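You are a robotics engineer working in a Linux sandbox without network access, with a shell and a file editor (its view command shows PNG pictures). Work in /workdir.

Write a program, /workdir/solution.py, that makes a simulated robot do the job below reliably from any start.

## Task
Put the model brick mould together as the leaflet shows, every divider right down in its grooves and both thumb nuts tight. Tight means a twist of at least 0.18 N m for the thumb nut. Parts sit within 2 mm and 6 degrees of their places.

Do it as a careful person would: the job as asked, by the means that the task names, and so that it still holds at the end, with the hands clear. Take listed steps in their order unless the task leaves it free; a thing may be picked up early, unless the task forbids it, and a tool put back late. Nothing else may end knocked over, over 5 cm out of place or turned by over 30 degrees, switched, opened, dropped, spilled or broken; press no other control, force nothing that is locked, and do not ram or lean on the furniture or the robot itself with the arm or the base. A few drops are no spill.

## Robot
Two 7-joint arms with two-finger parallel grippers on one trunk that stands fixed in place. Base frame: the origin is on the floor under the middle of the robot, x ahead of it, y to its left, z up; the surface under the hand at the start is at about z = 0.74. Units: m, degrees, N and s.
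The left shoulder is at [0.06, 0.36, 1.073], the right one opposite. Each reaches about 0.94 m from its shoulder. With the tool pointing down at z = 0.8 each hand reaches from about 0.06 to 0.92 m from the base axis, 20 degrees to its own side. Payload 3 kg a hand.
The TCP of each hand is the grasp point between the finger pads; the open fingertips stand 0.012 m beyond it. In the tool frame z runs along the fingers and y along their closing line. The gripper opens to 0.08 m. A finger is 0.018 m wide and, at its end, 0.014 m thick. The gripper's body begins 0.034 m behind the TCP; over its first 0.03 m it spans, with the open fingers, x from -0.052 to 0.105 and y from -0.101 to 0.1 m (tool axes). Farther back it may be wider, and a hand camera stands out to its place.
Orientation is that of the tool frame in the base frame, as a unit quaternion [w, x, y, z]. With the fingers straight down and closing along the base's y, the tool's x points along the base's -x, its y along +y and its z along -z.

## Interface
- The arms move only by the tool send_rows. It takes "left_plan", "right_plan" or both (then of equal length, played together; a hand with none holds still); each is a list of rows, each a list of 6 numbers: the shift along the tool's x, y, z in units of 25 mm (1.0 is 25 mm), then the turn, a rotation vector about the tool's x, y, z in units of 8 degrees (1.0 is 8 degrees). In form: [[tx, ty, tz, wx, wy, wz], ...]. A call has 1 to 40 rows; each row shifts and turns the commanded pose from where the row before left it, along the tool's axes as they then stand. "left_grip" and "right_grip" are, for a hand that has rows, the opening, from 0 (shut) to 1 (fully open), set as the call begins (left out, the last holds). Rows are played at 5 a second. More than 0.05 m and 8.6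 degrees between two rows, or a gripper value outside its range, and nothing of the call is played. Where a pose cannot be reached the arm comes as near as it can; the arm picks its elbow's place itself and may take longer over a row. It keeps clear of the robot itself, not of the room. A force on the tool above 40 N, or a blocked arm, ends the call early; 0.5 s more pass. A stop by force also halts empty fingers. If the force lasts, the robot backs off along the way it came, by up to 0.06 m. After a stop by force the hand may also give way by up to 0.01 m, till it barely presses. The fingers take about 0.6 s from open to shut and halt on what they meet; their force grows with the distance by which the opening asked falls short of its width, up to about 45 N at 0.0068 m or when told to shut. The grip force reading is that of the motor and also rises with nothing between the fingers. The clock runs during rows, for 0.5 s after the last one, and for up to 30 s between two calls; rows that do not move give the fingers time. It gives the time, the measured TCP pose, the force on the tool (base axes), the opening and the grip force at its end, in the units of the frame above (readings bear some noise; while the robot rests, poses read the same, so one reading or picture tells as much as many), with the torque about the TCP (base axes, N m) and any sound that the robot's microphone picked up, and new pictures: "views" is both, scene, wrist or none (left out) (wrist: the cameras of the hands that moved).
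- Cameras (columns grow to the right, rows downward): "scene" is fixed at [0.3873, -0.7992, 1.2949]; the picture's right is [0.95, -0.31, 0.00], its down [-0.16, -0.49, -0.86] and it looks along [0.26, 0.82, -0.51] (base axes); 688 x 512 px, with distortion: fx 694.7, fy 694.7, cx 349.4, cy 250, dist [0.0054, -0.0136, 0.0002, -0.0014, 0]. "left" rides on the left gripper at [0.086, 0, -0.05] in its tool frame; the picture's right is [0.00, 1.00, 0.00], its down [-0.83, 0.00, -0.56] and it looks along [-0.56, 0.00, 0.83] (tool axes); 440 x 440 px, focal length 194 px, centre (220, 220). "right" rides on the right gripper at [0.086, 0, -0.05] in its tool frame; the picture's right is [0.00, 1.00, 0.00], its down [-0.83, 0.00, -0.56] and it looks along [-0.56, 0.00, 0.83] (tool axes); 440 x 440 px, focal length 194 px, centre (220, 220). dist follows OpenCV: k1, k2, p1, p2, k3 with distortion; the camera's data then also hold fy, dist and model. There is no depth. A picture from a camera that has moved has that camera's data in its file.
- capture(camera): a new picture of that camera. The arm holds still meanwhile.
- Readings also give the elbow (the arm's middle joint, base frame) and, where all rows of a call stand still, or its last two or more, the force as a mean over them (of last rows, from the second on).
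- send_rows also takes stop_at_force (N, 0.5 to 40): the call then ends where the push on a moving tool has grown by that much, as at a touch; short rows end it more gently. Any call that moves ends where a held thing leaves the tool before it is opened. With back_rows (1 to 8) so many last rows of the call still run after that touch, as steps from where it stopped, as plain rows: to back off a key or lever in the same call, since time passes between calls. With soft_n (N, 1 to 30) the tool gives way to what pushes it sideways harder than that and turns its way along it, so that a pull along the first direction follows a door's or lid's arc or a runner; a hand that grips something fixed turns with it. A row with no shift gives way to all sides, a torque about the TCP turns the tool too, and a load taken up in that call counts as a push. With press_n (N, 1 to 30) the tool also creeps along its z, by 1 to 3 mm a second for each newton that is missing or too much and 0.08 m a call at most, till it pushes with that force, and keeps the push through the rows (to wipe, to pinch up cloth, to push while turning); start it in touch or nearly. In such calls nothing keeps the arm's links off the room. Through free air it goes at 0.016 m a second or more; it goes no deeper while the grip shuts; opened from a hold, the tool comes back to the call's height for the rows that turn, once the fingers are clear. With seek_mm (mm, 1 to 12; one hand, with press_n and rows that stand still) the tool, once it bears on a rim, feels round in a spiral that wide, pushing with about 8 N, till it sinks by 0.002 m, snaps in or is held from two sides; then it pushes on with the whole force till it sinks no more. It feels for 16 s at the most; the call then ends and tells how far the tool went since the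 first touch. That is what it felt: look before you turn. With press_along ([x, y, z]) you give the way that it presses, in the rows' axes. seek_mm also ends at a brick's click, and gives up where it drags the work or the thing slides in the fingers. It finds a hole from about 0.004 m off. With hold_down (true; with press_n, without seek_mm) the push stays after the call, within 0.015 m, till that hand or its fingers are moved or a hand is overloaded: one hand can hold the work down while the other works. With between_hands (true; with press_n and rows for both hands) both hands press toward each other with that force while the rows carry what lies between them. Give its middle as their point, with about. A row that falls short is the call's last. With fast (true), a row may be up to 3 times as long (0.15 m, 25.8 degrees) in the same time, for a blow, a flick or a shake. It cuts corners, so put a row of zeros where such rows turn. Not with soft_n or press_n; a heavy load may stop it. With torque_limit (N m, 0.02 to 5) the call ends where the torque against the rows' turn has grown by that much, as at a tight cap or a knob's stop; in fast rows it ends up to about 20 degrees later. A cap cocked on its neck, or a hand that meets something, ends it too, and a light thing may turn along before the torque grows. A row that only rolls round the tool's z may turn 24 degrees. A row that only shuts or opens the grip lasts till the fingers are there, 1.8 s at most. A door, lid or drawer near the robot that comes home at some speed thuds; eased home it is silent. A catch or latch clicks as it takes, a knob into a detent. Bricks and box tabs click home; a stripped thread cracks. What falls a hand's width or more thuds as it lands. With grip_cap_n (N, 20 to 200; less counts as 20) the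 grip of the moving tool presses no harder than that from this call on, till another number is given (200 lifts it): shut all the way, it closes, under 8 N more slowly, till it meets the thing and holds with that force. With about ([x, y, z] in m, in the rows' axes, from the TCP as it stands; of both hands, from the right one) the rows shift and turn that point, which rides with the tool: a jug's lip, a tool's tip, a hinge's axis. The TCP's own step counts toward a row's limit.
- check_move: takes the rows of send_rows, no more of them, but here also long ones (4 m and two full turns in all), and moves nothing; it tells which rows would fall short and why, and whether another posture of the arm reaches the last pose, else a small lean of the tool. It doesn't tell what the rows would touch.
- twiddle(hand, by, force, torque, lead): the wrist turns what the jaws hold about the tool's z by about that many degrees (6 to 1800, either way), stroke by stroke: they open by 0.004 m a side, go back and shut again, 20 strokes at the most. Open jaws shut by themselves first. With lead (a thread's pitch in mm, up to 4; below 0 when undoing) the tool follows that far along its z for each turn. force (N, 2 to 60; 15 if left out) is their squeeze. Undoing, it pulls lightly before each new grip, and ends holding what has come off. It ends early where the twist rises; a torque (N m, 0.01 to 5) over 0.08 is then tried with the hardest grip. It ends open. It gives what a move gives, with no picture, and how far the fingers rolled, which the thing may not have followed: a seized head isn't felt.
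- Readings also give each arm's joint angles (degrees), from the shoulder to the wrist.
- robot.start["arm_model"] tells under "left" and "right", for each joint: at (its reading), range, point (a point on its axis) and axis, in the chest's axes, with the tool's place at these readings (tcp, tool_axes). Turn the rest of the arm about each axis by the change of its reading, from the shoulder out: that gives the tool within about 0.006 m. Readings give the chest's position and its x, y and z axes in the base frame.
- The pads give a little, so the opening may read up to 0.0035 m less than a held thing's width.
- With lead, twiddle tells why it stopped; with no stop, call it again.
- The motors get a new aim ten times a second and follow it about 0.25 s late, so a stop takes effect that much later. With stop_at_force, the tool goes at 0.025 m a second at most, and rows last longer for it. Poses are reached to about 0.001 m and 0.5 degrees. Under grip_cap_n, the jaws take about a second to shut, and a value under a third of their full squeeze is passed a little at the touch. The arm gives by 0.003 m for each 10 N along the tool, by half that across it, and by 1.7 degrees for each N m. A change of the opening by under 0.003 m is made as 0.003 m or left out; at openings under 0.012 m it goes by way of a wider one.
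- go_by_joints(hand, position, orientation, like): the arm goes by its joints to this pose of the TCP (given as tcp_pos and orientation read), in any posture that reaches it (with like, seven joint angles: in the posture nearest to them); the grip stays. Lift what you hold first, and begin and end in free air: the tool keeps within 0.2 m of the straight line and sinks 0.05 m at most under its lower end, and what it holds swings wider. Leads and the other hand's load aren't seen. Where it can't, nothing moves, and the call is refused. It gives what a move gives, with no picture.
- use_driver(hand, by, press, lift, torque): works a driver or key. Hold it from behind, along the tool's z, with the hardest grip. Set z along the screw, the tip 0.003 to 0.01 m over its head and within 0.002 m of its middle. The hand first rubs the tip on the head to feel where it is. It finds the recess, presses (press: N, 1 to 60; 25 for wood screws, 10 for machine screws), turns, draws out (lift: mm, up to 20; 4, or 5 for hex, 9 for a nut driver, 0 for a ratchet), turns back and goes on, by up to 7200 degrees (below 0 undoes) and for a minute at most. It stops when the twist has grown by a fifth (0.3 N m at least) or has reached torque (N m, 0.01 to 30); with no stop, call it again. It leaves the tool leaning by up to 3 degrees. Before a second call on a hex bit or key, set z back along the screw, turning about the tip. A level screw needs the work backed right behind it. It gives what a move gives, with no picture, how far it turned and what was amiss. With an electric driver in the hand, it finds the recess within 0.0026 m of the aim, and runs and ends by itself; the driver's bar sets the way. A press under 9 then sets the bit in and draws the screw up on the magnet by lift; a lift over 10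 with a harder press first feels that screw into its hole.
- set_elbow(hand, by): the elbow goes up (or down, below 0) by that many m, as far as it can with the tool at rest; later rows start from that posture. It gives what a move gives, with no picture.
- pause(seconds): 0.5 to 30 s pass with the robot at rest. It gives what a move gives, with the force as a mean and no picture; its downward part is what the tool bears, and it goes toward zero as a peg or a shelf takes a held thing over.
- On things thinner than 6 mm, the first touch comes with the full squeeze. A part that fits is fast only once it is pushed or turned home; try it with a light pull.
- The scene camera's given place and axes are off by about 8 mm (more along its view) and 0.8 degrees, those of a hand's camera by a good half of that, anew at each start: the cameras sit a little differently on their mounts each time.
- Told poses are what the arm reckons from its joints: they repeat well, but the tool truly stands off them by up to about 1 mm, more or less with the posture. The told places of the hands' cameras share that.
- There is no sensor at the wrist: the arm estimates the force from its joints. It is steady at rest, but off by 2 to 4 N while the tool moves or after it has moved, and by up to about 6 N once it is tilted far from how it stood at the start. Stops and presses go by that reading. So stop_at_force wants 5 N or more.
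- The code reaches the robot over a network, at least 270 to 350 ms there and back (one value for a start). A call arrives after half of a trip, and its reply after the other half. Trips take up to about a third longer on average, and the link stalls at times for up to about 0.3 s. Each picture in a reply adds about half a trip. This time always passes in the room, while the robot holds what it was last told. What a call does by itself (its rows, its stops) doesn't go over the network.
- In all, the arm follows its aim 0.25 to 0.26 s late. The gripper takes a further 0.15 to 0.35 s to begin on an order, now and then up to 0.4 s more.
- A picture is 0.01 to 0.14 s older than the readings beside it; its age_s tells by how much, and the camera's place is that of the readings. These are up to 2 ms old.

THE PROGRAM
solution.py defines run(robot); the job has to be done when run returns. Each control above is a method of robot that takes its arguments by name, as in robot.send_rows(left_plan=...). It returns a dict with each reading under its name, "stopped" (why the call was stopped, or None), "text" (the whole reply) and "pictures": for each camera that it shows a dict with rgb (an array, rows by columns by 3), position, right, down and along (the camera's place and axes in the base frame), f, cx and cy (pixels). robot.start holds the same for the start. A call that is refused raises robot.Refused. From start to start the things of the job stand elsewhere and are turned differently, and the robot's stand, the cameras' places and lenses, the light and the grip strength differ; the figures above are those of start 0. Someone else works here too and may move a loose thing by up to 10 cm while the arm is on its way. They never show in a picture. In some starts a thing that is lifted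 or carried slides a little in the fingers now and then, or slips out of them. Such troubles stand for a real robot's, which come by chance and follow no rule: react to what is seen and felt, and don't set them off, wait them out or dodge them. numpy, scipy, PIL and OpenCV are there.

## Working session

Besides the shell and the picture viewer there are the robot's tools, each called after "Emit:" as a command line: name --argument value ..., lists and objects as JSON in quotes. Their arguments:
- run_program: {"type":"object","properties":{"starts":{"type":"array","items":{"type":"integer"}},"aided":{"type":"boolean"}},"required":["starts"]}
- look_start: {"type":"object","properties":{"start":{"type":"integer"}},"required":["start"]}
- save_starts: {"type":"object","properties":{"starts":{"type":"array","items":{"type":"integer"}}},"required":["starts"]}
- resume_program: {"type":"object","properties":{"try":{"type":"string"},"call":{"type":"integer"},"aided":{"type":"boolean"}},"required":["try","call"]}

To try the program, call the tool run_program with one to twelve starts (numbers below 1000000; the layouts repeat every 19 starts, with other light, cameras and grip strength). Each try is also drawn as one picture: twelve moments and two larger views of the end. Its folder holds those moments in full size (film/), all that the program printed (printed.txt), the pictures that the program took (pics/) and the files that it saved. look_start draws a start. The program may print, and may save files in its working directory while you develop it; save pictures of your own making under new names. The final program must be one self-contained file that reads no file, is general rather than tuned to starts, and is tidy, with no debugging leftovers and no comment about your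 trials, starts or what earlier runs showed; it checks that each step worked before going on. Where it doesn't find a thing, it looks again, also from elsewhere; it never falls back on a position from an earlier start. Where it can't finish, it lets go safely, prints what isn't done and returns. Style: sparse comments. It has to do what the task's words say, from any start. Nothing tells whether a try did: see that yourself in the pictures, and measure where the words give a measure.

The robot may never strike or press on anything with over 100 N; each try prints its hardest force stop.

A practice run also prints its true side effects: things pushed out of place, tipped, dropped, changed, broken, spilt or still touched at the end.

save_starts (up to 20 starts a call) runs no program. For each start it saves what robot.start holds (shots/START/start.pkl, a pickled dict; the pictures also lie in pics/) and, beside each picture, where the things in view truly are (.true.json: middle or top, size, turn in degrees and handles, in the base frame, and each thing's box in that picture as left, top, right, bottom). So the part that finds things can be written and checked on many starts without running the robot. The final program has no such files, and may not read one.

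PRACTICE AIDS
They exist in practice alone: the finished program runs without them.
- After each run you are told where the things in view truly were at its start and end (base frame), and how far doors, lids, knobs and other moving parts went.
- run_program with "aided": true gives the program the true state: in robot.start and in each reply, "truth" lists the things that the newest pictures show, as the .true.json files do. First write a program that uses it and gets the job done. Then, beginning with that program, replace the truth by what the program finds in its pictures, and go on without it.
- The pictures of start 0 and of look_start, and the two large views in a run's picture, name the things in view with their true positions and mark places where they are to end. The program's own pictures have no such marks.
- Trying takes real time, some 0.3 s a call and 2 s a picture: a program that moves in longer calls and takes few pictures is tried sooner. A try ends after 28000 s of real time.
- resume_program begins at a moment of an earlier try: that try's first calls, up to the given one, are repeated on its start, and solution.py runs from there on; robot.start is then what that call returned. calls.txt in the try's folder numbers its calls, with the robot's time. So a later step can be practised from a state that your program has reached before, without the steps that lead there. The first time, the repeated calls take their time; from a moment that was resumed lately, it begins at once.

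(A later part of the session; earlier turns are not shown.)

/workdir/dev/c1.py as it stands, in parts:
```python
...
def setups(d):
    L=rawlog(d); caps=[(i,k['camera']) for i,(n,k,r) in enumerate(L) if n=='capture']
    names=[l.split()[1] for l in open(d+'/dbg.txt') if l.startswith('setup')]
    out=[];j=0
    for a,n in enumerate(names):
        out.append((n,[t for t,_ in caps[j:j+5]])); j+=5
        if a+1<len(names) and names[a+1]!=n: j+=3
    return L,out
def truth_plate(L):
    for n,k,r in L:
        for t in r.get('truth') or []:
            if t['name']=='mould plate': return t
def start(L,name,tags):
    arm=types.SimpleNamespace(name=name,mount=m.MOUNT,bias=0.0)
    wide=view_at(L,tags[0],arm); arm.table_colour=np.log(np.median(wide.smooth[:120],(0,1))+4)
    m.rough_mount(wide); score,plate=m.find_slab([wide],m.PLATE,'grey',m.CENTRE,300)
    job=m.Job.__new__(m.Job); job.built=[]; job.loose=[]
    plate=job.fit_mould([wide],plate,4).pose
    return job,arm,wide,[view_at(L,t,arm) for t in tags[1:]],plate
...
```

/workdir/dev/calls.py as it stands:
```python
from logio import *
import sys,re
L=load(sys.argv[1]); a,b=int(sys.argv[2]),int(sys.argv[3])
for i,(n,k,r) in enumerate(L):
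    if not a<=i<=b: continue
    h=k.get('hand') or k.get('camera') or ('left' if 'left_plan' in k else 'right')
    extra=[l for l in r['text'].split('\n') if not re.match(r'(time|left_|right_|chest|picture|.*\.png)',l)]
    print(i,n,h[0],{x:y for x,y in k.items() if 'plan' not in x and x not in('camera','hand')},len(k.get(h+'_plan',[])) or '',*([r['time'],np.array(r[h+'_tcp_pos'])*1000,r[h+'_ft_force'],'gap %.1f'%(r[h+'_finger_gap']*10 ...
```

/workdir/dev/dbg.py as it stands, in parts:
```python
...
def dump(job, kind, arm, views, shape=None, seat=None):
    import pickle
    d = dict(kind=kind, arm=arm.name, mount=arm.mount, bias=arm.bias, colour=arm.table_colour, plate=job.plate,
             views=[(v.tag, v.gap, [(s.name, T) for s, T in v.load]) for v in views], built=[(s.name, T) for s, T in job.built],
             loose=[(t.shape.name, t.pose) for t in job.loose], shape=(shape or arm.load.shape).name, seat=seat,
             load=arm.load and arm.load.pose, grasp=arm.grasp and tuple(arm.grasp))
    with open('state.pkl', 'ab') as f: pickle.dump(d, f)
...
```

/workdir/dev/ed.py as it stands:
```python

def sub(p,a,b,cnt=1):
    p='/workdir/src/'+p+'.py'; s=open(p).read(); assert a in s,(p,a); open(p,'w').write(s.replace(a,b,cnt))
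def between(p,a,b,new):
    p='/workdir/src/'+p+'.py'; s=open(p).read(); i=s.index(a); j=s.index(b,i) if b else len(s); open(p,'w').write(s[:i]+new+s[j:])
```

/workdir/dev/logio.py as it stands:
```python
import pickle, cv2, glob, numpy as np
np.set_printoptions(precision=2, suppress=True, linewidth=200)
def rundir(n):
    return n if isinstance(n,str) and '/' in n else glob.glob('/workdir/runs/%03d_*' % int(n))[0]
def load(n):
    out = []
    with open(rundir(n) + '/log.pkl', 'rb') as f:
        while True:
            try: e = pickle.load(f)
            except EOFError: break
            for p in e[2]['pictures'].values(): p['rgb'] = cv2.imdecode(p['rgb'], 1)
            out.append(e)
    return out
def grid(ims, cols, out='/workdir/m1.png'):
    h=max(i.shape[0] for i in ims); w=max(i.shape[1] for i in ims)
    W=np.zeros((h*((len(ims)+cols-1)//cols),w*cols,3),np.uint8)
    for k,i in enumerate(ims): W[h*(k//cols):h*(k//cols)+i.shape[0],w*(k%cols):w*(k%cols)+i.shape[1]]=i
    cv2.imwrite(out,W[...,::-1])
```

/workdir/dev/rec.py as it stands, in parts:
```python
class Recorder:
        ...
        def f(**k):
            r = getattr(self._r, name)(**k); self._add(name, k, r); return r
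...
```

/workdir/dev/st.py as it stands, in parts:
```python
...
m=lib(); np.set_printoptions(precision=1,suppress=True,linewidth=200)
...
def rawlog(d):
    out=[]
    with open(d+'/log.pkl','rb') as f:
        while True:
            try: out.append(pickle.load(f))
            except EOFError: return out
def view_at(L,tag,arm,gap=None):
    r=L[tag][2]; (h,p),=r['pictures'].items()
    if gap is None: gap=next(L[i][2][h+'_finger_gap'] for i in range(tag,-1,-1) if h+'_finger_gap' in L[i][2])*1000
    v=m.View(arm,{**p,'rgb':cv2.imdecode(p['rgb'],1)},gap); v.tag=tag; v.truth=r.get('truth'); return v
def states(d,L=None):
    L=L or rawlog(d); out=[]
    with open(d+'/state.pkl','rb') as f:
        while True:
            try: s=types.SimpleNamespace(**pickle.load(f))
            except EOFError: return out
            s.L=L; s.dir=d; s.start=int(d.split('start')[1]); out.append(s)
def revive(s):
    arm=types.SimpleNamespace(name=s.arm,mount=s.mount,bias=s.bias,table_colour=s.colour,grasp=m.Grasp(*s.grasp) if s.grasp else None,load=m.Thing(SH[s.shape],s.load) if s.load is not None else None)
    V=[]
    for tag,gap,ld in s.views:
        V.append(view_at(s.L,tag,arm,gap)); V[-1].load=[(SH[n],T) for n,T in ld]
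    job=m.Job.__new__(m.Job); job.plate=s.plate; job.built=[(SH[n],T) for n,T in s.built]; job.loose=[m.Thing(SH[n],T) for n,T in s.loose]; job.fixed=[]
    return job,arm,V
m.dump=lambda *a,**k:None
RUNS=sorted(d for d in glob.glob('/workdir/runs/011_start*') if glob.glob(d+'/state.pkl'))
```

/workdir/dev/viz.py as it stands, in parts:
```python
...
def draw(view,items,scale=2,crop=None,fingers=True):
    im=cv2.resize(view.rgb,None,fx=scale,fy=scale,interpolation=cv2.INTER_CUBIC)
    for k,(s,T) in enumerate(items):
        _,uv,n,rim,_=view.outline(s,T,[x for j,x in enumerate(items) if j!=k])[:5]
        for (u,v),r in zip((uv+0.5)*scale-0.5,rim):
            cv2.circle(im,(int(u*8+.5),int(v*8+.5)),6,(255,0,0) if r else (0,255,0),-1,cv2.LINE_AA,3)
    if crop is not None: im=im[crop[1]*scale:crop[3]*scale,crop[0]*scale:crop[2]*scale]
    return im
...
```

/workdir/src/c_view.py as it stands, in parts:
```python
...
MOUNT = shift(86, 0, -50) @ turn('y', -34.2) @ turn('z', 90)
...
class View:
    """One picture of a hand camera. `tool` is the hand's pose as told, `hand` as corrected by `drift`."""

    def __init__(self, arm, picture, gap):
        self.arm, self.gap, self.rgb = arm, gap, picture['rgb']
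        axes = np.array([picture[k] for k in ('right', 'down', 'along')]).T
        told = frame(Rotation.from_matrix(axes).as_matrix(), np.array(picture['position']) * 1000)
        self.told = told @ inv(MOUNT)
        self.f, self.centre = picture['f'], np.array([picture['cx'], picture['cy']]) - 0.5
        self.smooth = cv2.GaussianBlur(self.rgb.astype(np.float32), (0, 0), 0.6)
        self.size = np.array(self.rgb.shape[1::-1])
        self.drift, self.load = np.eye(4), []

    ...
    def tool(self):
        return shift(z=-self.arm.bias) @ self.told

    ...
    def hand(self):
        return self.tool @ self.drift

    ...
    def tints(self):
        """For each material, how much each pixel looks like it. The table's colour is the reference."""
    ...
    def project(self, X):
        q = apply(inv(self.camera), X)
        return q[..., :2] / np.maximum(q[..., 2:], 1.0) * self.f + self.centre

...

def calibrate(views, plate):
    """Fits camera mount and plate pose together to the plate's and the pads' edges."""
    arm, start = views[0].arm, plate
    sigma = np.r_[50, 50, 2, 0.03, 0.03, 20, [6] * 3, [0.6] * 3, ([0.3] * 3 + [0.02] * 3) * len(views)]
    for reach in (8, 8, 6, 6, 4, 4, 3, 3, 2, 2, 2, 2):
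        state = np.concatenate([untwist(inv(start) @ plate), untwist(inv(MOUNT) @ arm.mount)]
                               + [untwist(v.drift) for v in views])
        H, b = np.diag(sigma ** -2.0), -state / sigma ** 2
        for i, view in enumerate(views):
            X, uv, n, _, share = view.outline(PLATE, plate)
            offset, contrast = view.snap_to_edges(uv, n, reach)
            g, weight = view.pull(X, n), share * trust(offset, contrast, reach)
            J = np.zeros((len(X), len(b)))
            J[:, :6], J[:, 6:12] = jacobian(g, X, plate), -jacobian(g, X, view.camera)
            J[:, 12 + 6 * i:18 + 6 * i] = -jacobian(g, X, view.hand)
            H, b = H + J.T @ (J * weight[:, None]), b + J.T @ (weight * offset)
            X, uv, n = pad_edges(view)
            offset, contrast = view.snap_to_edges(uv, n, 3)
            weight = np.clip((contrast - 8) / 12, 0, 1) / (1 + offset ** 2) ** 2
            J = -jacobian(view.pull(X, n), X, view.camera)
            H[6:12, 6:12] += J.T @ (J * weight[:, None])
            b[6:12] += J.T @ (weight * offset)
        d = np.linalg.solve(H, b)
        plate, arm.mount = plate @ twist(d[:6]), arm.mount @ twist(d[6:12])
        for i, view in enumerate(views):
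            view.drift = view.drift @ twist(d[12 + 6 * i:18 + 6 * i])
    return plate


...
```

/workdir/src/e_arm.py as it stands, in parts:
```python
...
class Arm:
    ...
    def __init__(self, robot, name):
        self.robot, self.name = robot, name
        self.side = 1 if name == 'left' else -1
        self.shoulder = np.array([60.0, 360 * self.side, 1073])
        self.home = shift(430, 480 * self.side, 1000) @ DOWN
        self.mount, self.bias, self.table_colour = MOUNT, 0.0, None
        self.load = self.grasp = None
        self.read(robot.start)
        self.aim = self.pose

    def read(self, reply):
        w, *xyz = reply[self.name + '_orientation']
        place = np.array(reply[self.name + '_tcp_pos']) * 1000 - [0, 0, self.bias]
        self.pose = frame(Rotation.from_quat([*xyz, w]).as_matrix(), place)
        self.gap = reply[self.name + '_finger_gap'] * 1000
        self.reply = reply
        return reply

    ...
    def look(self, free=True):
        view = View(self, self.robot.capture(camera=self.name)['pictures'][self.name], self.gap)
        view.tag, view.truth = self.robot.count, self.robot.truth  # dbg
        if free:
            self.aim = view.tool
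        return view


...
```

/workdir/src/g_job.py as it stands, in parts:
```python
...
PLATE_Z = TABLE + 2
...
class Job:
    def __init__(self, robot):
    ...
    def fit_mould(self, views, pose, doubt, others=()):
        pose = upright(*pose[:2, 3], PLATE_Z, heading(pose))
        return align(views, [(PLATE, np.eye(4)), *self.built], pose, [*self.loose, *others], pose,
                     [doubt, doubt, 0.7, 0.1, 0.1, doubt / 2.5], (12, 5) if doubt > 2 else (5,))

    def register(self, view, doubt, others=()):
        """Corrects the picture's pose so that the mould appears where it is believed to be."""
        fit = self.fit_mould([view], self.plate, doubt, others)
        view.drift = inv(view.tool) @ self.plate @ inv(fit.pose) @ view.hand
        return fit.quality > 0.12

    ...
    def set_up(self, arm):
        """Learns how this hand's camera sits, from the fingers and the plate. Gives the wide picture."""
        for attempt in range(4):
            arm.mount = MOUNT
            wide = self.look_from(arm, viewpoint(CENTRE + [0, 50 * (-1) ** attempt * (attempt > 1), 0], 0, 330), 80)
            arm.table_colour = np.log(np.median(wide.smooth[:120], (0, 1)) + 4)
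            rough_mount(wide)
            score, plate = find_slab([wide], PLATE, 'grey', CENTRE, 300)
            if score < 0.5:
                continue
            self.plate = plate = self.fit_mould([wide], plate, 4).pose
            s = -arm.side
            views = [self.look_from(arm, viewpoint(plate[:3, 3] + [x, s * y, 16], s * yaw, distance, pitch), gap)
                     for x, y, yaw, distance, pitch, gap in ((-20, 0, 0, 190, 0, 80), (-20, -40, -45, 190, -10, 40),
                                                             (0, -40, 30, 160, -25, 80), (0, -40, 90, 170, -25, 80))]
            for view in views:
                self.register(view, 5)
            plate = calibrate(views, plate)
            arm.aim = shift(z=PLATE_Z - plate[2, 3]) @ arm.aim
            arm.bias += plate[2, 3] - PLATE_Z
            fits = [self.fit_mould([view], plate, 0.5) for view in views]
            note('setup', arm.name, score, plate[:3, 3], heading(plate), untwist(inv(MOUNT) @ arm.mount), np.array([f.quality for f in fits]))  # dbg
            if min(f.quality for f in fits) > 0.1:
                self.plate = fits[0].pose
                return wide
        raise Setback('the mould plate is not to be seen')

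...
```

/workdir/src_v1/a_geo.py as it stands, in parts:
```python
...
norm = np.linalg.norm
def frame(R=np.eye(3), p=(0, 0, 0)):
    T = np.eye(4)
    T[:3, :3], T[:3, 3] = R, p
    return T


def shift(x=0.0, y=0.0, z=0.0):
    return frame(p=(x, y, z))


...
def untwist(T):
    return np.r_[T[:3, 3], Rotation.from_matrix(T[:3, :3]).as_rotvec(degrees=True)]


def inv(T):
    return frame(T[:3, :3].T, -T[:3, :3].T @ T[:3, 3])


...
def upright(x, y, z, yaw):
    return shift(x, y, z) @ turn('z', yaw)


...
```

View /workdir/m1.png

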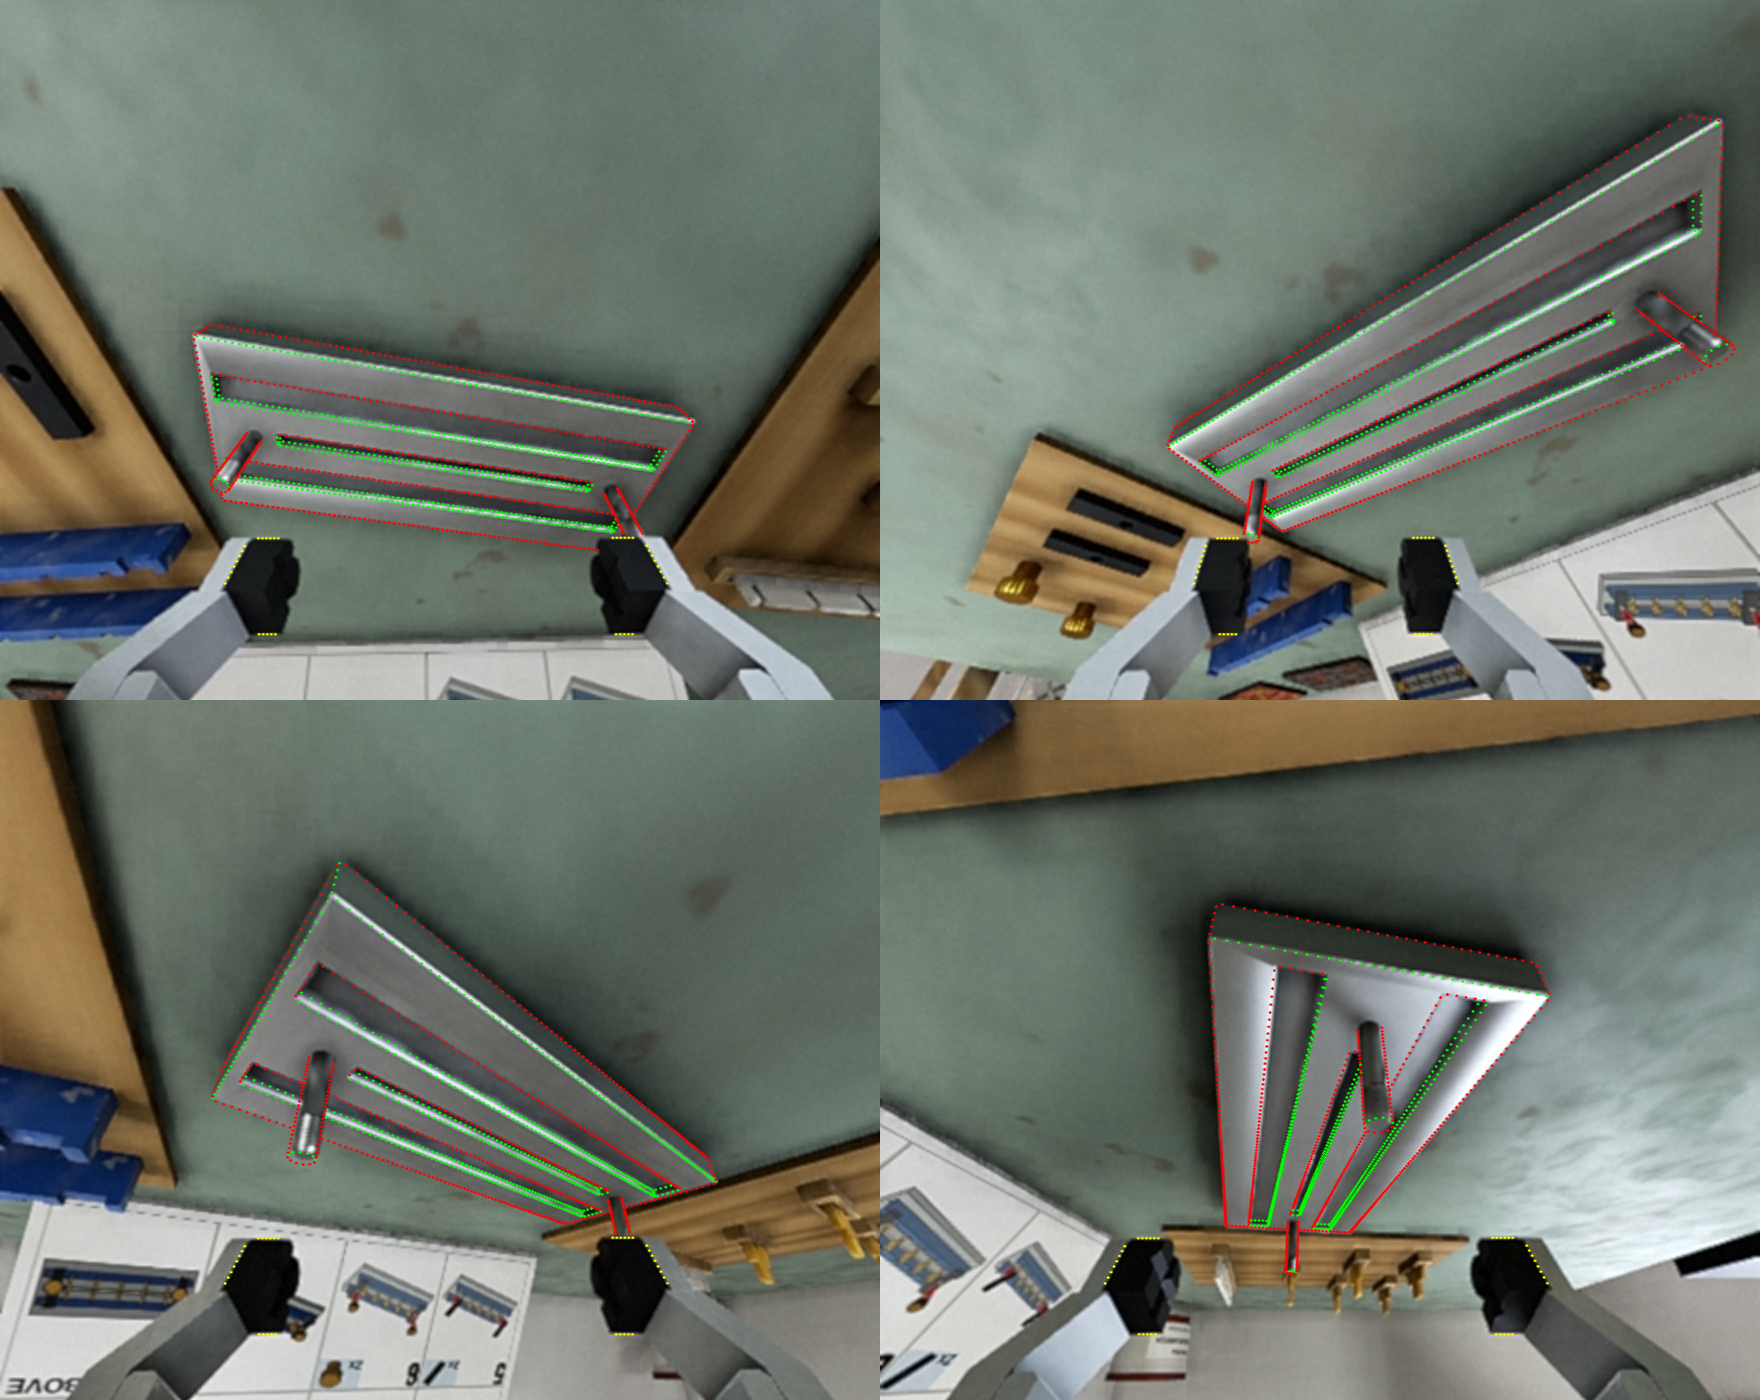

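```bash
cd /workdir/dev; export OMP_NUM_THREADS=1 OPENBLAS_NUM_THREADS=1; cat > c4.py <<'E'
from st import *
np.set_printoptions(precision=2)
def tcp(r,name):
    w,*xyz=r[name+'_orientation']; return m.frame(m.Rotation.from_quat([*xyz,w]).as_matrix(),np.array(r[name+'_tcp_pos'])*1000)
def told(p): return m.frame(m.Rotation.from_matrix(np.array([p[k] for k in('right','down','along')]).T).as_matrix(),np.array(p['position'])*1000)@m.inv(m.MOUNT)
for d in sorted(glob.glob('/workdir/runs/012_*')):
    L=rawlog(d)
    for name in('right','left'):
        A=[];B=[]
        for i,(n,k,r) in enumerate(L):
            if n=='capture' and k['camera']==name and L[i-1][0]=='send_rows' and not L[i-1][2]['stopped']:
                T=tcp(L[i-1][2],name); C=told(r['pictures'][name]); A.append(m.untwist(m.inv(T)@C)); B.append((C-T)[:3,3])
        A=np.array(A); s=L[0][2]
        print(d[-2:],name[0],len(A),'tool',A.mean(0),A.std(0)[:3],'base',np.mean(B,0),np.std(B,0),'start',m.untwist(m.inv(tcp(s,name))@told(s['pictures'][name])),s['pictures'][name]['f'])
print([k for k in L[3][2] if k!='truth'], L[3][2]['text'])
E
python3 c4.py
```

```text
21 r 54 tool [ 0.2   0.55 -0.94 -0.04  0.01  0.01] [0.5  0.43 0.17] base [-0.85  0.11  0.91] [0.2  0.2  0.17] start [ 0.98  0.27 -0.86 -0.    0.09  0.01] 193.5
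21 l 63 tool [ 0.53  0.54 -0.12  0.02  0.01  0.  ] [0.7  0.38 0.24] base [0.21 1.06 0.07] [0.2  0.21 0.16] start [-0.34  0.81  0.08 -0.02 -0.04  0.  ] 193.5
22 r 45 tool [ 0.78 -0.36 -1.   -0.06  0.01 -0.03] [0.6  0.53 0.26] base [ 0.06 -1.16  0.98] [0.21 0.19 0.23] start [-0.03 -0.97 -1.08  0.    0.08  0.03] 193.5
22 l 65 tool [ 0.32 -0.81 -0.08  0.05  0.01 -0.02] [0.85 0.52 0.21] base [-1.29 -0.07  0.05] [0.21 0.22 0.21] start [ 1.55 -0.19 -0.02  0.01  0.05  0.04] 193.5
23 r 27 tool [ 0.42  0.43 -1.01 -0.07 -0.01 -0.07] [0.33 0.62 0.26] base [-0.89 -0.24  0.96] [0.2  0.27 0.27] start [ 1.17  0.01 -0.68 -0.06  0.08 -0.11] 193.5
23 l 62 tool [ 0.68  0.39 -0.09  0.02  0.05 -0.06] [0.67 0.58 0.18] base [-0.36  1.1   0.06] [0.2  0.21 0.18] start [ 0.21  0.95 -0.21 -0.03  0.13 -0.04] 193.5
24 r 55 tool [-0.47 -0.15 -0.94 -0.07 -0.03 -0.07] [0.33 0.54 0.27] base [0.54 0.49 0.97] [0.18 0.2  0.23] start [-0.48  0.66 -0.96 -0.06  0.03 -0.07] 193.5
24 l 51 tool [-0.51  0.22 -0.01  0.02  0.04 -0.08] [0.24 0.8  0.24] base [ 0.67 -0.69  0.03] [0.22 0.19 0.21] start [-0.45 -0.65  0.18 -0.04  0.05 -0.03] 193.5
25 r 45 tool [ 0.21  0.7  -1.19  0.01 -0.04  0.03] [0.58 0.63 0.19] base [-1.12 -0.    1.16] [0.21 0.17 0.18] start [ 1.35  0.06 -1.49 -0.02 -0.06  0.09] 193.5
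25 l 62 tool [ 0.97  0.7  -0.05 -0.03 -0.02  0.03] [0.77 0.62 0.18] base [0.05 1.53 0.03] [0.18 0.22 0.18] start [ 0.44  1.4  -0.21 -0.02 -0.07  0.01] 193.5
29 r 129 tool [ 3.54  0.06  0.79  0.01 -0.08 -0.01] [0.43 0.45 0.2 ] base [-1.31 -2.59 -0.87] [1.18 1.71 0.3 ] start [ 3.38 -0.7   0.88 -0.05 -0.13 -0.03] 193.5
29 l 75 tool [ 0.78 -0.39 -0.08 -0.05  0.02 -0.  ] [0.36 0.74 0.21] base [-0.94  0.71  0.04] [0.18 0.2  0.18] start [ 1.16  0.47 -0.27 -0.08 -0.05  0.04] 193.5
31 r 60 tool [ 0.78  0.05 -0.97 -0.03 -0.01 -0.01] [0.46 0.52 0.19] base [-0.5  -0.91  0.93] [0.16 0.26 0.2 ] start [ 0.37 -0.8  -0.78  0.01  0.08  0.04] 193.5
31 l 102 tool [ 0.79 -0.49 -0.14  0.04  0.   -0.  ] [0.33 0.73 0.19] base [-1.06  0.57  0.09] [0.18 0.2  0.2 ] start [ 1.1   0.09 -0.18  0.07  0.11 -0.03] 193.5
35 r 37 tool [-0.86 -0.24 -0.11 -0.03  0.01  0.01] [0.43 0.63 0.22] base [0.85 0.7  0.17] [0.26 0.28 0.21] start [-1.24  0.43 -0.3   0.    0.07 -0.02] 193.5
35 l 73 tool [-0.64 -0.13 -0.01  0.04  0.02  0.03] [0.38 0.62 0.21] base [ 0.43 -0.83  0.02] [0.17 0.22 0.2 ] start [-0.22 -0.86  0.43 -0.02  0.09 -0.02] 193.5
['stopped', 'text', 'taken', 'pictures'] taken
```

```bash
cd /workdir/dev; python3 - <<'E'
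from ed import *
sub('c_view','''        self.told = told @ inv(MOUNT)
''','''        self.told = told @ inv(MOUNT)
''')
sub('c_view',"return shift(z=-self.arm.bias) @ self.told","return shift(z=-self.arm.bias) @ shift(*self.arm.skew[:3]) @ self.told @ shift(*self.arm.skew[3:])")
sub('c_view','''`tool` is the hand's pose as told, `hand` as corrected by `drift`."""''','''`tool` is the hand's pose as the camera's data give it, `hand` as corrected by `drift`."""''')
sub('c_view','''def calibrate(views, plate):''','''def match_readings(views):
    """Finds the offsets, in the base and in the tool frame, between the camera's told place and the arm's."""
    A = np.vstack([np.c_[np.eye(3), view.tool[:3, :3]] for view in views] + [0.05 * np.eye(6)])
    b = np.concatenate([(view.reading - view.tool)[:3, 3] for view in views] + [np.zeros(6)])
    views[0].arm.skew += np.linalg.lstsq(A, b, rcond=None)[0]


def calibrate(views, plate):''')
sub('c_view',"self.arm, self.gap, self.rgb = arm, gap, picture['rgb']","self.arm, self.gap, self.reading, self.rgb = arm, arm.gap, arm.pose, picture['rgb']")
sub('c_view',"def __init__(self, arm, picture, gap):","def __init__(self, arm, picture):")
sub('e_arm',"['pictures'][self.name], self.gap)","['pictures'][self.name])")
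sub('e_arm',"self.mount, self.bias, self.table_colour = MOUNT, 0.0, None","self.mount, self.skew, self.bias, self.table_colour = MOUNT, np.zeros(6), 0.0, None")
sub('g_job',"""            for view in views:
                self.register(view, 5)
            plate = calibrate(views, plate)
            arm.aim = shift(z=PLATE_Z - plate[2, 3]) @ arm.aim
            arm.bias += plate[2, 3] - PLATE_Z
""","""            match_readings([wide, *views])
            self.plate = self.fit_mould([wide], plate, 4).pose
            for view in views:
                self.register(view, 5)
            plate = calibrate(views, self.plate)
            arm.bias += plate[2, 3] - PLATE_Z
            arm.aim = views[-1].tool
""")
sub('g_job',"untwist(inv(MOUNT) @ arm.mount), np.array","untwist(inv(MOUNT) @ arm.mount), arm.skew, np.array")
s=open('st.py').read()
s=s.replace("""    v=m.View(arm,{**p,'rgb':cv2.imdecode(p['rgb'],1)},gap);""","""    q=next(L[i][2] for i in range(tag,-1,-1) if h+'_tcp_pos' in L[i][2]); w,*xyz=q[h+'_orientation']
    arm.pose=m.frame(m.Rotation.from_quat([*xyz,w]).as_matrix(),np.array(q[h+'_tcp_pos'])*1000-[0,0,arm.bias]); arm.gap=gap
    if not hasattr(arm,'skew'): arm.skew=np.zeros(6)
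    v=m.View(arm,{**p,'rgb':cv2.imdecode(p['rgb'],1)});""")
s=s.replace("bias=s.bias,","bias=s.bias,skew=getattr(s,'skew',np.zeros(6)),").replace("runs/011_start*')","runs/%s_start*'%__import__('os').environ.get('R','012'))")
open('st.py','w').write(s)
s=open('dbg.py').read().replace("bias=arm.bias,","bias=arm.bias, skew=arm.skew,"); open('dbg.py','w').write(s)
E
cat > c2.py <<'E'
from c1 import *
for d in RUNS[int(sys.argv[1])::2]:
    L,S=setups(d); t=np.array(truth_plate(L)['centre'])*1000
    for name,tags in S[:3]:
        job,arm,wide,V,plate0=start(L,name,tags); m0=arm.mount
        for mode in (0,1):
            arm.mount=m0; arm.bias=0; plate=plate0
            for v in V: v.drift=np.eye(4)
            if mode: m.match_readings([wide,*V])
            job.plate=job.fit_mould([wide],plate,4).pose
            for v in V: job.register(v,5)
            plate=m.calibrate(V,job.plate); arm.bias+=plate[2,3]-m.PLATE_Z
            fits=[job.fit_mould([v],plate,.5) for v in V]
            print(d[-2:],name[0],mode,'plate',(plate[:3,3]-t)[:2],'%.1f'%plate[2,3],'mount',m.untwist(m.inv(m.MOUNT)@arm.mount),'q',np.array([f.quality*100 for f in fits]).round(),'drift',np.array([m.norm(v.drift[:3,3]) for v in V]),arm.skew if mode else '')
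E
export OMP_NUM_THREADS=1 OPENBLAS_NUM_THREADS=1; (python3 c2.py 0 > /tmp/a.txt & python3 c2.py 1 > /tmp/b.txt; wait); cat /tmp/a.txt /tmp/b.txt
```

```text
21 r 0 plate [-1.4  1.8] 741.1 mount [ 1.8 -0.7  4.2 -0.2  0.1  0.1] q [34. 28. 42. 44.] drift [0.3 0.3 0.4 0.2] 
21 r 1 plate [-0.6  1.7] 740.2 mount [ 1.7 -0.5  4.1 -0.1  0.1  0. ] q [34. 28. 41. 44.] drift [0.4 0.3 0.6 0.3] [ 0.8 -0.4 -0.1 -0.2  0.1  0.9]
21 l 0 plate [-0.6  1.2] 739.6 mount [-0.8 -2.4 -3.   0.1 -0.   0.1] q [33. 40. 28. 51.] drift [0.2 0.2 0.2 0.3] 
21 l 1 plate [-0.9  0.2] 739.6 mount [-0.7 -2.3 -3.1  0.2 -0.1  0.1] q [33. 40. 28. 50.] drift [0.2 0.3 0.2 0.4] [-0.4 -1.   0.1 -0.5  0.1  0.2]
23 r 0 plate [-0.8  0.1] 740.8 mount [ 1.1  0.7 -6.5 -0.  -0.2 -0.1] q [37. 31. 42. 50.] drift [0.3 0.3 0.5 0.2] 
23 r 1 plate [0.  0.5] 740.0 mount [ 1.   0.8 -6.6  0.  -0.1 -0.2] q [37. 30. 42. 50.] drift [0.3 0.4 0.5 0.2] [ 0.7  0.3 -1.  -0.3 -0.2 -0.1]
23 l 0 plate [-0.5  0.8] 739.3 mount [ 0.4  1.1  2.5 -0.1 -0.5 -0.1] q [37. 44. 36. 55.] drift [0.2 0.4 0.2 0.4] 
23 l 1 plate [-0.2 -0.3] 739.5 mount [ 0.4  1.2  2.4 -0.  -0.5 -0.1] q [36. 43. 37. 56.] drift [0.1 0.5 0.2 0.5] [ 0.2 -1.  -0.  -0.4 -0.  -0.1]
25 r 0 plate [-1.4  0.3] 742.1 mount [ 3.9 -1.7 -3.9  0.1  0.1  0. ] q [35. 29. 39. 33.] drift [0.2 0.3 0.4 0.3] 
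25 r 1 plate [-0.2  0.2] 740.9 mount [ 3.9 -1.5 -4.1  0.2  0.1  0. ] q [34. 28. 39. 34.] drift [0.3 0.1 0.5 0.2] [ 1.2 -0.2 -0.5 -0.1  0.2  0.7]
25 l 0 plate [-0.4  0.9] 740.3 mount [ 0.4 -1.1 -8.2 -0.1  0.4  0.1] q [33. 38. 20. 40.] drift [0.1 0.3 0.2 0.4] 
25 l 1 plate [-0.4 -0.6] 740.5 mount [ 0.5 -1.  -8.3 -0.   0.4  0.1] q [34. 39. 20. 40.] drift [0.1 0.3 0.2 0.4] [-0.1 -1.5  0.1 -0.4  0.   0. ]
31 r 0 plate [-0.7 -0.3] 740.5 mount [-0.5  2.   5.3  0.2 -0.2 -0.4] q [35. 28. 39. 48.] drift [0.3 0.2 0.2 0.3] 
31 r 1 plate [-0.3  0.5] 739.7 mount [-0.5  2.1  5.2  0.3 -0.2 -0.4] q [35. 28. 39. 48.] drift [0.3 0.1 0.4 0.5] [ 0.5  0.5  0.1 -0.1  0.3  1. ]
31 l 0 plate [-0.2  0.2] 740.8 mount [-3.5 -4.1 -4.5 -0.1 -0.5 -0.1] q [28. 37. 18. 43.] drift [0.1 0.3 0.6 0.8] 
31 l 1 plate [ 0.7 -0.2] 740.8 mount [-3.6 -3.9 -4.7 -0.  -0.5 -0.1] q [27. 37. 18. 44.] drift [0.2 0.3 0.6 0.7] [ 0.9 -0.2  0.1 -0.3 -0.2  0.2]
22 r 0 plate [ 0.2 -1.2] 740.8 mount [-4.4 -2.7  4.1 -0.2 -0.3  0.2] q [48. 35. 39. 40.] drift [0.2 0.4 0.3 0.4] 
22 r 1 plate [0.1 0.1] 739.9 mount [-4.6 -2.7  4.  -0.2 -0.2  0.2] q [47. 36. 39. 40.] drift [0.3 0.5 0.3 0.6] [-0.3  1.4 -1.3 -0.4 -0.4 -0.3]
22 l 0 plate [-0.9 -0.9] 740.1 mount [ 0.9  1.1 -2.5 -0.  -0.5 -0.4] q [42. 45. 32. 36.] drift [0.2 0.4 0.3 0.4] 
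22 l 1 plate [ 0.5 -0.7] 740.1 mount [ 0.8  1.2 -2.6  0.  -0.4 -0.4] q [42. 45. 32. 36.] drift [0.2 0.5 0.3 0.5] [ 1.4  0.3  0.1 -0.2 -0.2  0.2]
24 r 0 plate [2.2 0.8] 741.2 mount [ 1.1 -0.4  0.1 -0.1 -0.8 -0.4] q [39. 31. 41. 44.] drift [0.2 0.1 0.5 0.3] 
24 r 1 plate [1.6 0.3] 740.4 mount [ 1.1 -0.4  0.  -0.1 -0.8 -0.4] q [39. 31. 41. 44.] drift [0.2 0.1 0.4 0.3] [-0.7 -0.4 -1.3 -0.3 -0.2 -0.5]
24 l 0 plate [ 1.2 -0.8] 740.2 mount [-2.1 -1.8 -3.4  0.4  0.   0.1] q [37. 43. 30. 45.] drift [0.1 0.6 0.2 0.8] 
24 l 1 plate [ 0.6 -0.1] 740.3 mount [-2.2 -1.7 -3.5  0.5  0.   0. ] q [37. 43. 30. 45.] drift [0.2 0.6 0.2 0.8] [-0.7  0.7 -0.4 -0.4 -0.1 -0.4]
29 r 0 plate [-0.9 -1. ] 738.4 mount [-0.9  3.7 -3.4 -0.5 -0.2  0.1] q [41. 35. 41. 37.] drift [0.5 0.6 0.4 0.7] 
29 r 1 plate [ 0.5 -0. ] 739.8 mount [-0.9  4.3 -4.2 -0.  -0.2  0.2] q [42. 36. 40. 39.] drift [0.1 0.1 0.2 0.3] [ 0.5  0.9 -1.3 -3.1 -0.1 -2.1]
29 l 0 plate [-0.4  1. ] 739.8 mount [ 2.8 -0.7 -0.4  0.  -0.1 -0.2] q [42. 46. 36. 49.] drift [0.3 0.5 0.2 0.9] 
29 l 1 plate [0.4 0.2] 739.6 mount [ 2.8 -0.6 -0.6  0.1 -0.1 -0.2] q [42. 46. 36. 49.] drift [0.3 0.5 0.2 0.9] [ 0.7 -0.8 -0.8 -0.5  0.2 -0.5]
35 r 0 plate [0.9 1.3] 740.9 mount [ -2.2  -3.3 -11.4  -0.4   0.2  -0.1] q [31. 26. 36. 35.] drift [0.4 0.1 0.4 0.3] 
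35 r 1 plate [-0.   0.6] 740.7 mount [ -2.2  -3.4 -11.3  -0.4   0.2  -0.1] q [31. 26. 36. 34.] drift [0.3 0.1 0.4 0.2] [-0.9 -0.6 -0.4  0.2 -0.  -0.3]
35 l 0 plate [ 0.3 -0.8] 740.1 mount [ 1.8 -8.4 -7.1 -0.5  0.1 -0.1] q [35. 37. 24. 45.] drift [0.1 0.2 0.3 0.1] 
35 l 1 plate [-0.2 -0. ] 740.3 mount [ 1.9 -8.4 -7.2 -0.4 -0.  -0. ] q [35. 37. 24. 44.] drift [0.1 0.3 0.2 0.2] [-0.5  0.9  0.9 -0.1  0.   0.8]
```

```bash
cd /workdir; for s in 31 24; do grep -n -E 'stop' runs/012_start$s/dbg.txt | grep -v 'changed by as much' | grep -v 'None' | cut -c1-220; done; grep -n -B12 -A8 'divider is not in its seat' runs/012_start31/dbg.txt | cut -c1-200
```

```text
96:  stop left 336.30 [ 1.8 -0.4 -0. ] [0.1, 1.6, 0.0] 19.60 stopped in row 1 (left hand): the force on the tool passed its limit at 40 N (the readings
110:  stop left 424.20 [-1.3  0.3 -0.5] [0.7, 1.1, -0.6] 19.20 stopped in row 1 (left hand): the force on the tool passed its limit at 40 N (the readings
100-  plate [-1.1  1.5  0.5  0.1 -0.   0.3] q 0.51 | plate err [0.2 0.5 0.6] rel err [259.6   7.8  61.7] true [-207.8  -10.7   27. ]
101-  load 138 [-0.  -0.1  0.2  0.  -0.4  0.2] q -0.26
102-  load 138 [ -2.9  -0.3  -3.4  -0.5 -11.2  -0.7] q -0.10
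103-  plate [-2.  -0.1  0.2  0.  -0.  -0. ] q 0.46 | plate err [-1.8  0.4  0.8] rel err [285.9  11.2  37.1] true [-207.7  -10.9   27.1]
104-  load 141 [ 0.   0.   1.   0.1 -0.3 -0.1] q -0.28
105-  load 141 [ 0.5  0.1  2.1  2.6  9.2 -0.4] q -0.19
106-  plate [ 0.   0.3  0.2 -0.   0.  -0.1] q 0.34 | plate err [-1.8  0.7  1. ] rel err [283.9  11.7   7.9] true [-207.7  -11.2   27.1]
107-  depth [ 0.2  0.6 -0.5] F [0.8, 1.6, 5.8]
108-judge divider 144 [-0.1  0.8  0.8  0.3 -1.2  0. ] apart 1.6 q [-0.25] | plate err [-0.   0.4 -0.1] rel err [282.9  10.1   8.7] true [-207.7  -10.2   27.6]
109-mould [669.8  84.5 742.4] -91.77 0.7190409 0.29
110-judge divider 151 [-0.2 -0.4  1.3  2.7 -0.6  0.2] apart 2.1 q [-0.26] | plate err [ 0.3  0.3 -0. ] rel err [284.2   9.6   9.5] true [-207.8   -9.8   27.4]
111-mould [670.2  84.4 742.3] 88.37 0.7202324 0.28
112:!! the divider is not in its seat
113-judge spine 159 [-0.1  0.1  0.6  0.1  0.1  0.1] apart 0.8 q [0.34, -0.03, 0.09] | plate err [-0.5 -1.2  0.3] rel err [0.8 0.2 1.3] true [-1. -0. 25.]
114-search divider [672.4 160.4 758.3]
115-found divider [665.4 293.8 769.4] 0 hull 0.80 q 0.44
116-== divider left direct 401.10
117-pick divider left 167 True q 0.40 [ 0.7 -0.9  0.3 -0.2  0.  -1.1] hand [665.4 293.8 787.9   1.9   0.    0.1] open 36 [ 0.  0. 38.]
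118-  near q 0.47 0.48 [-0.1  0.6  0.3  0.3 -0.   0.9] [ 0.  -0.   0.8  0.5 -0.   0.5]
119-  shut left 1.8 19.60 rival 0.02
120-  load 175 [-0.1  0.1 -0.2 -0.  -0.4 -0.1] q 0.50
```

```bash
cd /workdir; sed -n 92,99p runs/012_start31/dbg.txt | cut -c1-200; python3 dev/calls.py /workdir/runs/012_start31 126 136 400; sed -n 106,114p runs/012_start24/dbg.txt | cut -c1-200; grep -n -i 'stop' runs/012_start24/calls.txt | head -3
```

```text
judge spine 125 [ 0.3 -0.2 -0.5  0.6 -0.   0. ] apart 0.7 q [0.43, 0.04, 0.08] | plate err [ 1.4 -1.   0.1] rel err [-0.7 -0.2  0.2] true [ 1.  0. 25.]
== divider left direct 184.80
pick divider left 128 True q 0.42 [-0.6 -0.7  0.4 -0.2  0.  -0.5] hand [665.6 292.9 787.9   1.8   0.    0. ] open 36 [ 0.  0. 38.]
  near q 0.41 0.44 [ 0.2  0.3  0.2  0.2 -0.   0.5] [ 0.1 -0.   0.6  0.3 -0.   0.5]
  stop left 336.30 [ 1.8 -0.4 -0. ] [0.1, 1.6, 0.0] 19.60 stopped in row 1 (left hand): the force on the tool passed its limit at 40 N (the readings
  shut left 1.9 19.60 rival 0.13
  load 136 [ 0.   0.1  0.7 -0.1 -0.6 -0. ] q -0.26
  load 136 [-2.3  0.4 -4.  -0.9 -6.6 -1. ] q -0.05
126 send_rows r {} 20 323.1 [ 430.2 -479.5  997. ] [-1.3, -1.5, 0.7] gap 80.0  right joints allow a turn about the tool's z of: [180.0, -240.0]
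127 send_rows l {'left_grip': 0.5} 13 327.5 [728.2 293.8 846.4] [0.1, 1.4, 0.6] gap 40.0  left joints allow a turn about the tool's z of: [250.0, -140.0]
128 capture l {}   taken
129 send_rows l {'left_grip': 0.45} 5 329.9 [666.1 293.  816. ] [-0.5, 0.5, 1.1] gap 36.0  left joints allow a turn about the tool's z of: [250.0, -140.0]
130 capture l {}   taken
131 send_rows l {} 2 332.3 [666.3 293.  809.1] [0.9, 1.9, -0.4] gap 36.0  left joints allow a turn about the tool's z of: [250.0, -140.0]
132 send_rows l {'stop_at_force': 7} 9 335.0 [666.6 292.8 787.4] [-0.2, 1.7, 3.7] gap 36.0  left joints allow a turn about the tool's z of: [250.0, -140.0]
133 send_rows l {'left_grip': 0.0} 3 336.3 [666.7 293.  787.6] [0.1, 1.6, 0.0] gap 19.6 stopped in row 1 (left hand): the force on the tool passed its limit at 40 N (the readings are from after the stop); the commanded pose is now the measured one left joints allow a turn about the tool's z of: [250.0, -140.0] stops so far: 1, the hardest at 40 N stopped in row 1 (left hand): the force on the tool passed its limit at 40 N (the readings are from after the stop); the commanded pose is now the measured one
134 send_rows l {} 4 337.9 [666.7 292.8 805.6] [-1.2, 1.8, 1.0] gap 20.0  left joints allow a turn about the tool's z of: [250.0, -140.0] stops so far: 1, the hardest at 40 N
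135 send_rows l {} 17 342.3 [665.6  32.4 849.2] [1.3, 2.1, 1.6] gap 20.0  left joints allow a turn about the tool's z of: [180.0, -210.0] stops so far: 1, the hardest at 40 N
136 capture l {}   taken
judge divider 174 [ 0.5  0.2  0.3  0.1 -0.3  0.2] apart 0.8 q [0.47] | plate err [0.  0.2 0.2] rel err [0.8 0.7 0.8] true [-1.  -0.2 35. ]
== divider left direct 409.80
pick divider left 178 True q 0.49 [-0.2  0.7  0.5  0.2  0.  -0.2] hand [667.  320.2 787.7   1.7   0.    0. ] open 36 [ 0.  0. 38.]
  near q 0.56 0.56 [ 0.1 -0.3  0.2 -0.1  0.   0.1] [ 0.   0.1  0.5 -0.1  0.  -0. ]
  stop left 424.20 [-1.3  0.3 -0.5] [0.7, 1.1, -0.6] 19.20 stopped in row 1 (left hand): the force on the tool passed its limit at 40 N (the readings
  shut left 1.3 19.20 rival 0.25
  load 186 [-0.1 -0.1  0.7  0.1 -0.8  0.1] q 0.38
  plate [-0.1  0.  -0.1  0.  -0.1 -0. ] q 0.52 | plate err [-0.   0.2  0.1] rel err [-0.4  0.8  1.2] true [-61.7  -0.5  88.1]
  load 188 [-0.1 -0.1  0.8  0.2 -0.5 -0. ] q 0.39
```

```bash
cd /workdir/dev; python3 - <<'E'
from st import *
for d in RUNS:
    L=rawlog(d); F=[]; hold={'left':0,'right':0}
    for i,(n,k,r) in enumerate(L):
        for h in hold:
            if h+'_grip' in k: hold[h]=k[h+'_grip']==0
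            if n=='twiddle': hold[h]=0
            if hold[h] and h+'_plan' in k and n=='send_rows': F.append((r[h+'_grip_force'],r[h+'_finger_gap']*1000,i,h+'_grip' in k))
    F=np.array(F); o=np.argsort(F[:,0]); print(d[-2:],'median',np.median(F[:,0]),'max',F[:,0].max(),'low',F[o[:9]].tolist())
E
cd ..; grep -n -B2 -A12 'bar is not where' runs/012_start31/dbg.txt | cut -c1-190 | head -70
```

```text
21 median 33.0 max 33.8 low [[26.1, 0.0, 183.0, 0.0], [32.1, 19.400000000000002, 253.0, 0.0], [32.1, 73.0, 276.0, 0.0], [32.2, 44.0, 212.0, 0.0], [32.5, 19.400000000000002, 231.0, 0.0], [32.5, 44.0, 217.0, 0.0], [32.5, 73.0, 293.0, 0.0], [32.5, 19.400000000000002, 233.0, 0.0], [32.5, 73.0, 301.0, 0.0]]
22 median 42.0 max 42.5 low [[41.3, 73.1, 256.0, 0.0], [41.4, 11.700000000000001, 75.0, 0.0], [41.4, 19.2, 167.0, 1.0], [41.4, 25.4, 295.0, 1.0], [41.5, 73.1, 253.0, 0.0], [41.5, 73.1, 249.0, 1.0], [41.5, 25.5, 276.0, 0.0], [41.5, 3.6, 47.0, 0.0], [41.5, 25.4, 311.0, 0.0]]
23 median 22.0 max 22.6 low [[17.3, 0.0, 185.0, 0.0], [21.5, 11.9, 74.0, 0.0], [21.5, 19.599999999999998, 127.0, 0.0], [21.6, 3.7, 52.0, 0.0], [21.6, 19.599999999999998, 123.0, 1.0], [21.6, 3.7, 41.0, 1.0], [21.7, 11.9, 69.0, 0.0], [21.8, 3.7, 45.0, 0.0], [21.8, 19.599999999999998, 150.0, 0.0]]
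24 median 41.0 max 41.7 low [[40.4, 11.799999999999999, 100.0, 0.0], [40.4, 19.2, 190.0, 0.0], [40.5, 19.2, 164.0, 0.0], [40.5, 19.2, 165.0, 0.0], [40.5, 25.4, 294.0, 0.0], [40.6, 19.2, 187.0, 0.0], [40.6, 11.799999999999999, 96.0, 0.0], [40.6, 11.799999999999999, 70.0, 1.0], [40.6, 19.0, 207.0, 0.0]]
25 median 40.9 max 41.6 low [[40.4, 3.6, 43.0, 0.0], [40.4, 19.2, 211.0, 0.0], [40.5, 11.700000000000001, 99.0, 0.0], [40.5, 11.700000000000001, 69.0, 0.0], [40.5, 73.1, 225.0, 1.0], [40.5, 73.1, 248.0, 1.0], [40.5, 19.2, 132.0, 0.0], [40.5, 25.5, 274.0, 0.0], [40.6, 19.2, 206.0, 0.0]]
29 median 22.0 max 22.7 low [[21.5, 11.700000000000001, 180.0, 1.0], [21.5, 25.7, 536.0, 0.0], [21.5, 19.5, 377.0, 0.0], [21.5, 19.5, 329.0, 0.0], [21.5, 73.3, 433.0, 0.0], [21.6, 11.700000000000001, 278.0, 0.0], [21.6, 11.700000000000001, 160.0, 0.0], [21.6, 11.700000000000001, 275.0, 0.0], [21.6, 19.5, 322.0, 0.0]]
31 median 23.0 max 23.7 low [[0.0, 20.0, 135.0, 0.0], [0.0, 20.0, 134.0, 0.0], [0.0, 20.0, 139.0, 0.0], [0.1, 20.0, 137.0, 0.0], [0.1, 19.8, 140.0, 0.0], [22.1, 11.799999999999999, 82.0, 0.0], [22.3, 11.799999999999999, 80.0, 0.0], [22.4, 19.599999999999998, 192.0, 1.0], [22.5, 25.6, 436.0, 0.0]]
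35 median 22.0 max 22.7 low [[21.3, 73.3, 235.0, 0.0], [21.4, 11.9, 68.0, 0.0], [21.4, 19.400000000000002, 168.0, 0.0], [21.4, 73.3, 254.0, 0.0], [21.4, 19.400000000000002, 193.0, 0.0], [21.5, 11.9, 73.0, 0.0], [21.5, 19.400000000000002, 172.0, 0.0], [21.5, 19.400000000000002, 188.0, 0.0], [21.5, 25.7, 301.0, 0.0]]
182-== bar left direct 613.00
183-pick bar left 267 True q 0.23 [ 2.2  1.6 -0.3 -0.  -0.   0.2] hand [ 624.4 -118.1  760.9  -85.8    0.     0. ] open 80 [ 0.  0. 13.]
184:!! the bar is not where it was
185-search bar [ 624.4 -118.1  752.4]
186-found bar [ 624.8 -118.5  752.3] 0 hull 0.85 q 0.94
187-== bar left direct 624.50
188-pick bar left 277 True q 0.17 [-1.9 -2.1 -0.1  0.   0.  -0.2] hand [ 624.8 -118.5  760.8  -85.8   -0.     0. ] open 80 [ 0.  0. 13.]
189:!! the bar is not where it was
190-search bar [ 624.8 -118.5  752.3]
191-found bar [ 624.9 -118.5  751.8] 0 hull 0.85 q 0.96
192-== bar left direct 652.80
193-pick bar left 287 True q 0.25 [1.4 2.  0.4 0.  0.  0.2] hand [ 624.9 -118.5  760.6  -85.8    0.    -0. ] open 80 [ 0.   0.  13.3]
194-  near q 0.66 0.42 [ 0.3 -0.9  0.4 -0.   0.   0.1] [ 0.2 -0.1  1.   0.   0.   0. ]
195-  shut left 1.9 73.20 rival 1.00
196-  load 295 [-0.1 -0.   0.6  0.1  4.9 -0.1] q 0.43
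197-  plate [ 1.8 -0.2  0.3  0.1 -0.1  0.2] q 0.39 | plate err [ 1.3 -0.4  1.2] rel err [-0.2 -0.4  1. ] true [-74.2   0.6  72.9]
198-  load 297 [-0.  -0.1  1.1  0.1  0.8  0. ] q 0.33
199-  load 297 [-4.7 -0.1  3.4  0.7 -0.6  1.4] q 0.48
200-  plate [ 0.1  0.  -0.   0.  -0.   0.1] q 0.40 | plate err [ 1.4 -0.4  1.2] rel err [-4.8  0.4 -2. ] true [-98.1   0.   61.9]
201-  stop left 697.30 [ 1.5 -1.  16.1] [-0.8, 2.6, 0.2] 73.20 stopped in row 9 (left hand): the force on the tool changed by as much as was asked; the c
```

```bash
cd /workdir/dev; export OMP_NUM_THREADS=1 OPENBLAS_NUM_THREADS=1; cat > v1.py <<'E'
from st import *
d=glob.glob('/workdir/runs/012_start31')[0]; S=states(d); L=S[0].L
s=[s for s in S if s.views[-1][0]==297][0]; job,arm,V=revive(s)
v=view_at(L,267,arm); v2=V[-1]
T=m.upright(626,-118,748,-86)
c=v.project([626,-118,752]).astype(int); cr=(c[0]-75,c[1]-75,c[0]+75,c[1]+75)
t=lambda v,cr:cv2.resize((np.dstack([v.tints['black']]*3)*255).astype(np.uint8)[cr[1]:cr[3],cr[0]:cr[2]],None,fx=4,fy=4,interpolation=cv2.INTER_NEAREST)
ims=[draw(v,[],4,cr),draw(v,[(m.BAR,T)],4,cr),t(v,cr)]
cr=(145,200,295,350)
ims+=[draw(v2,[],4,cr),draw(v2,[(m.BAR,v2.hand@m.inv(arm.grasp.hold))],4,cr),t(v2,cr)]
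grid(ims,3); print(arm.table_colour,v.rgb[c[1]-6,c[0]],v.rgb[c[1]-20,c[0]],np.median(v.rgb[:270,:,1]))
E
python3 v1.py
```

```text
[4.9 5.  4.8] [0 1 0] [35 24 11] 83.0
```

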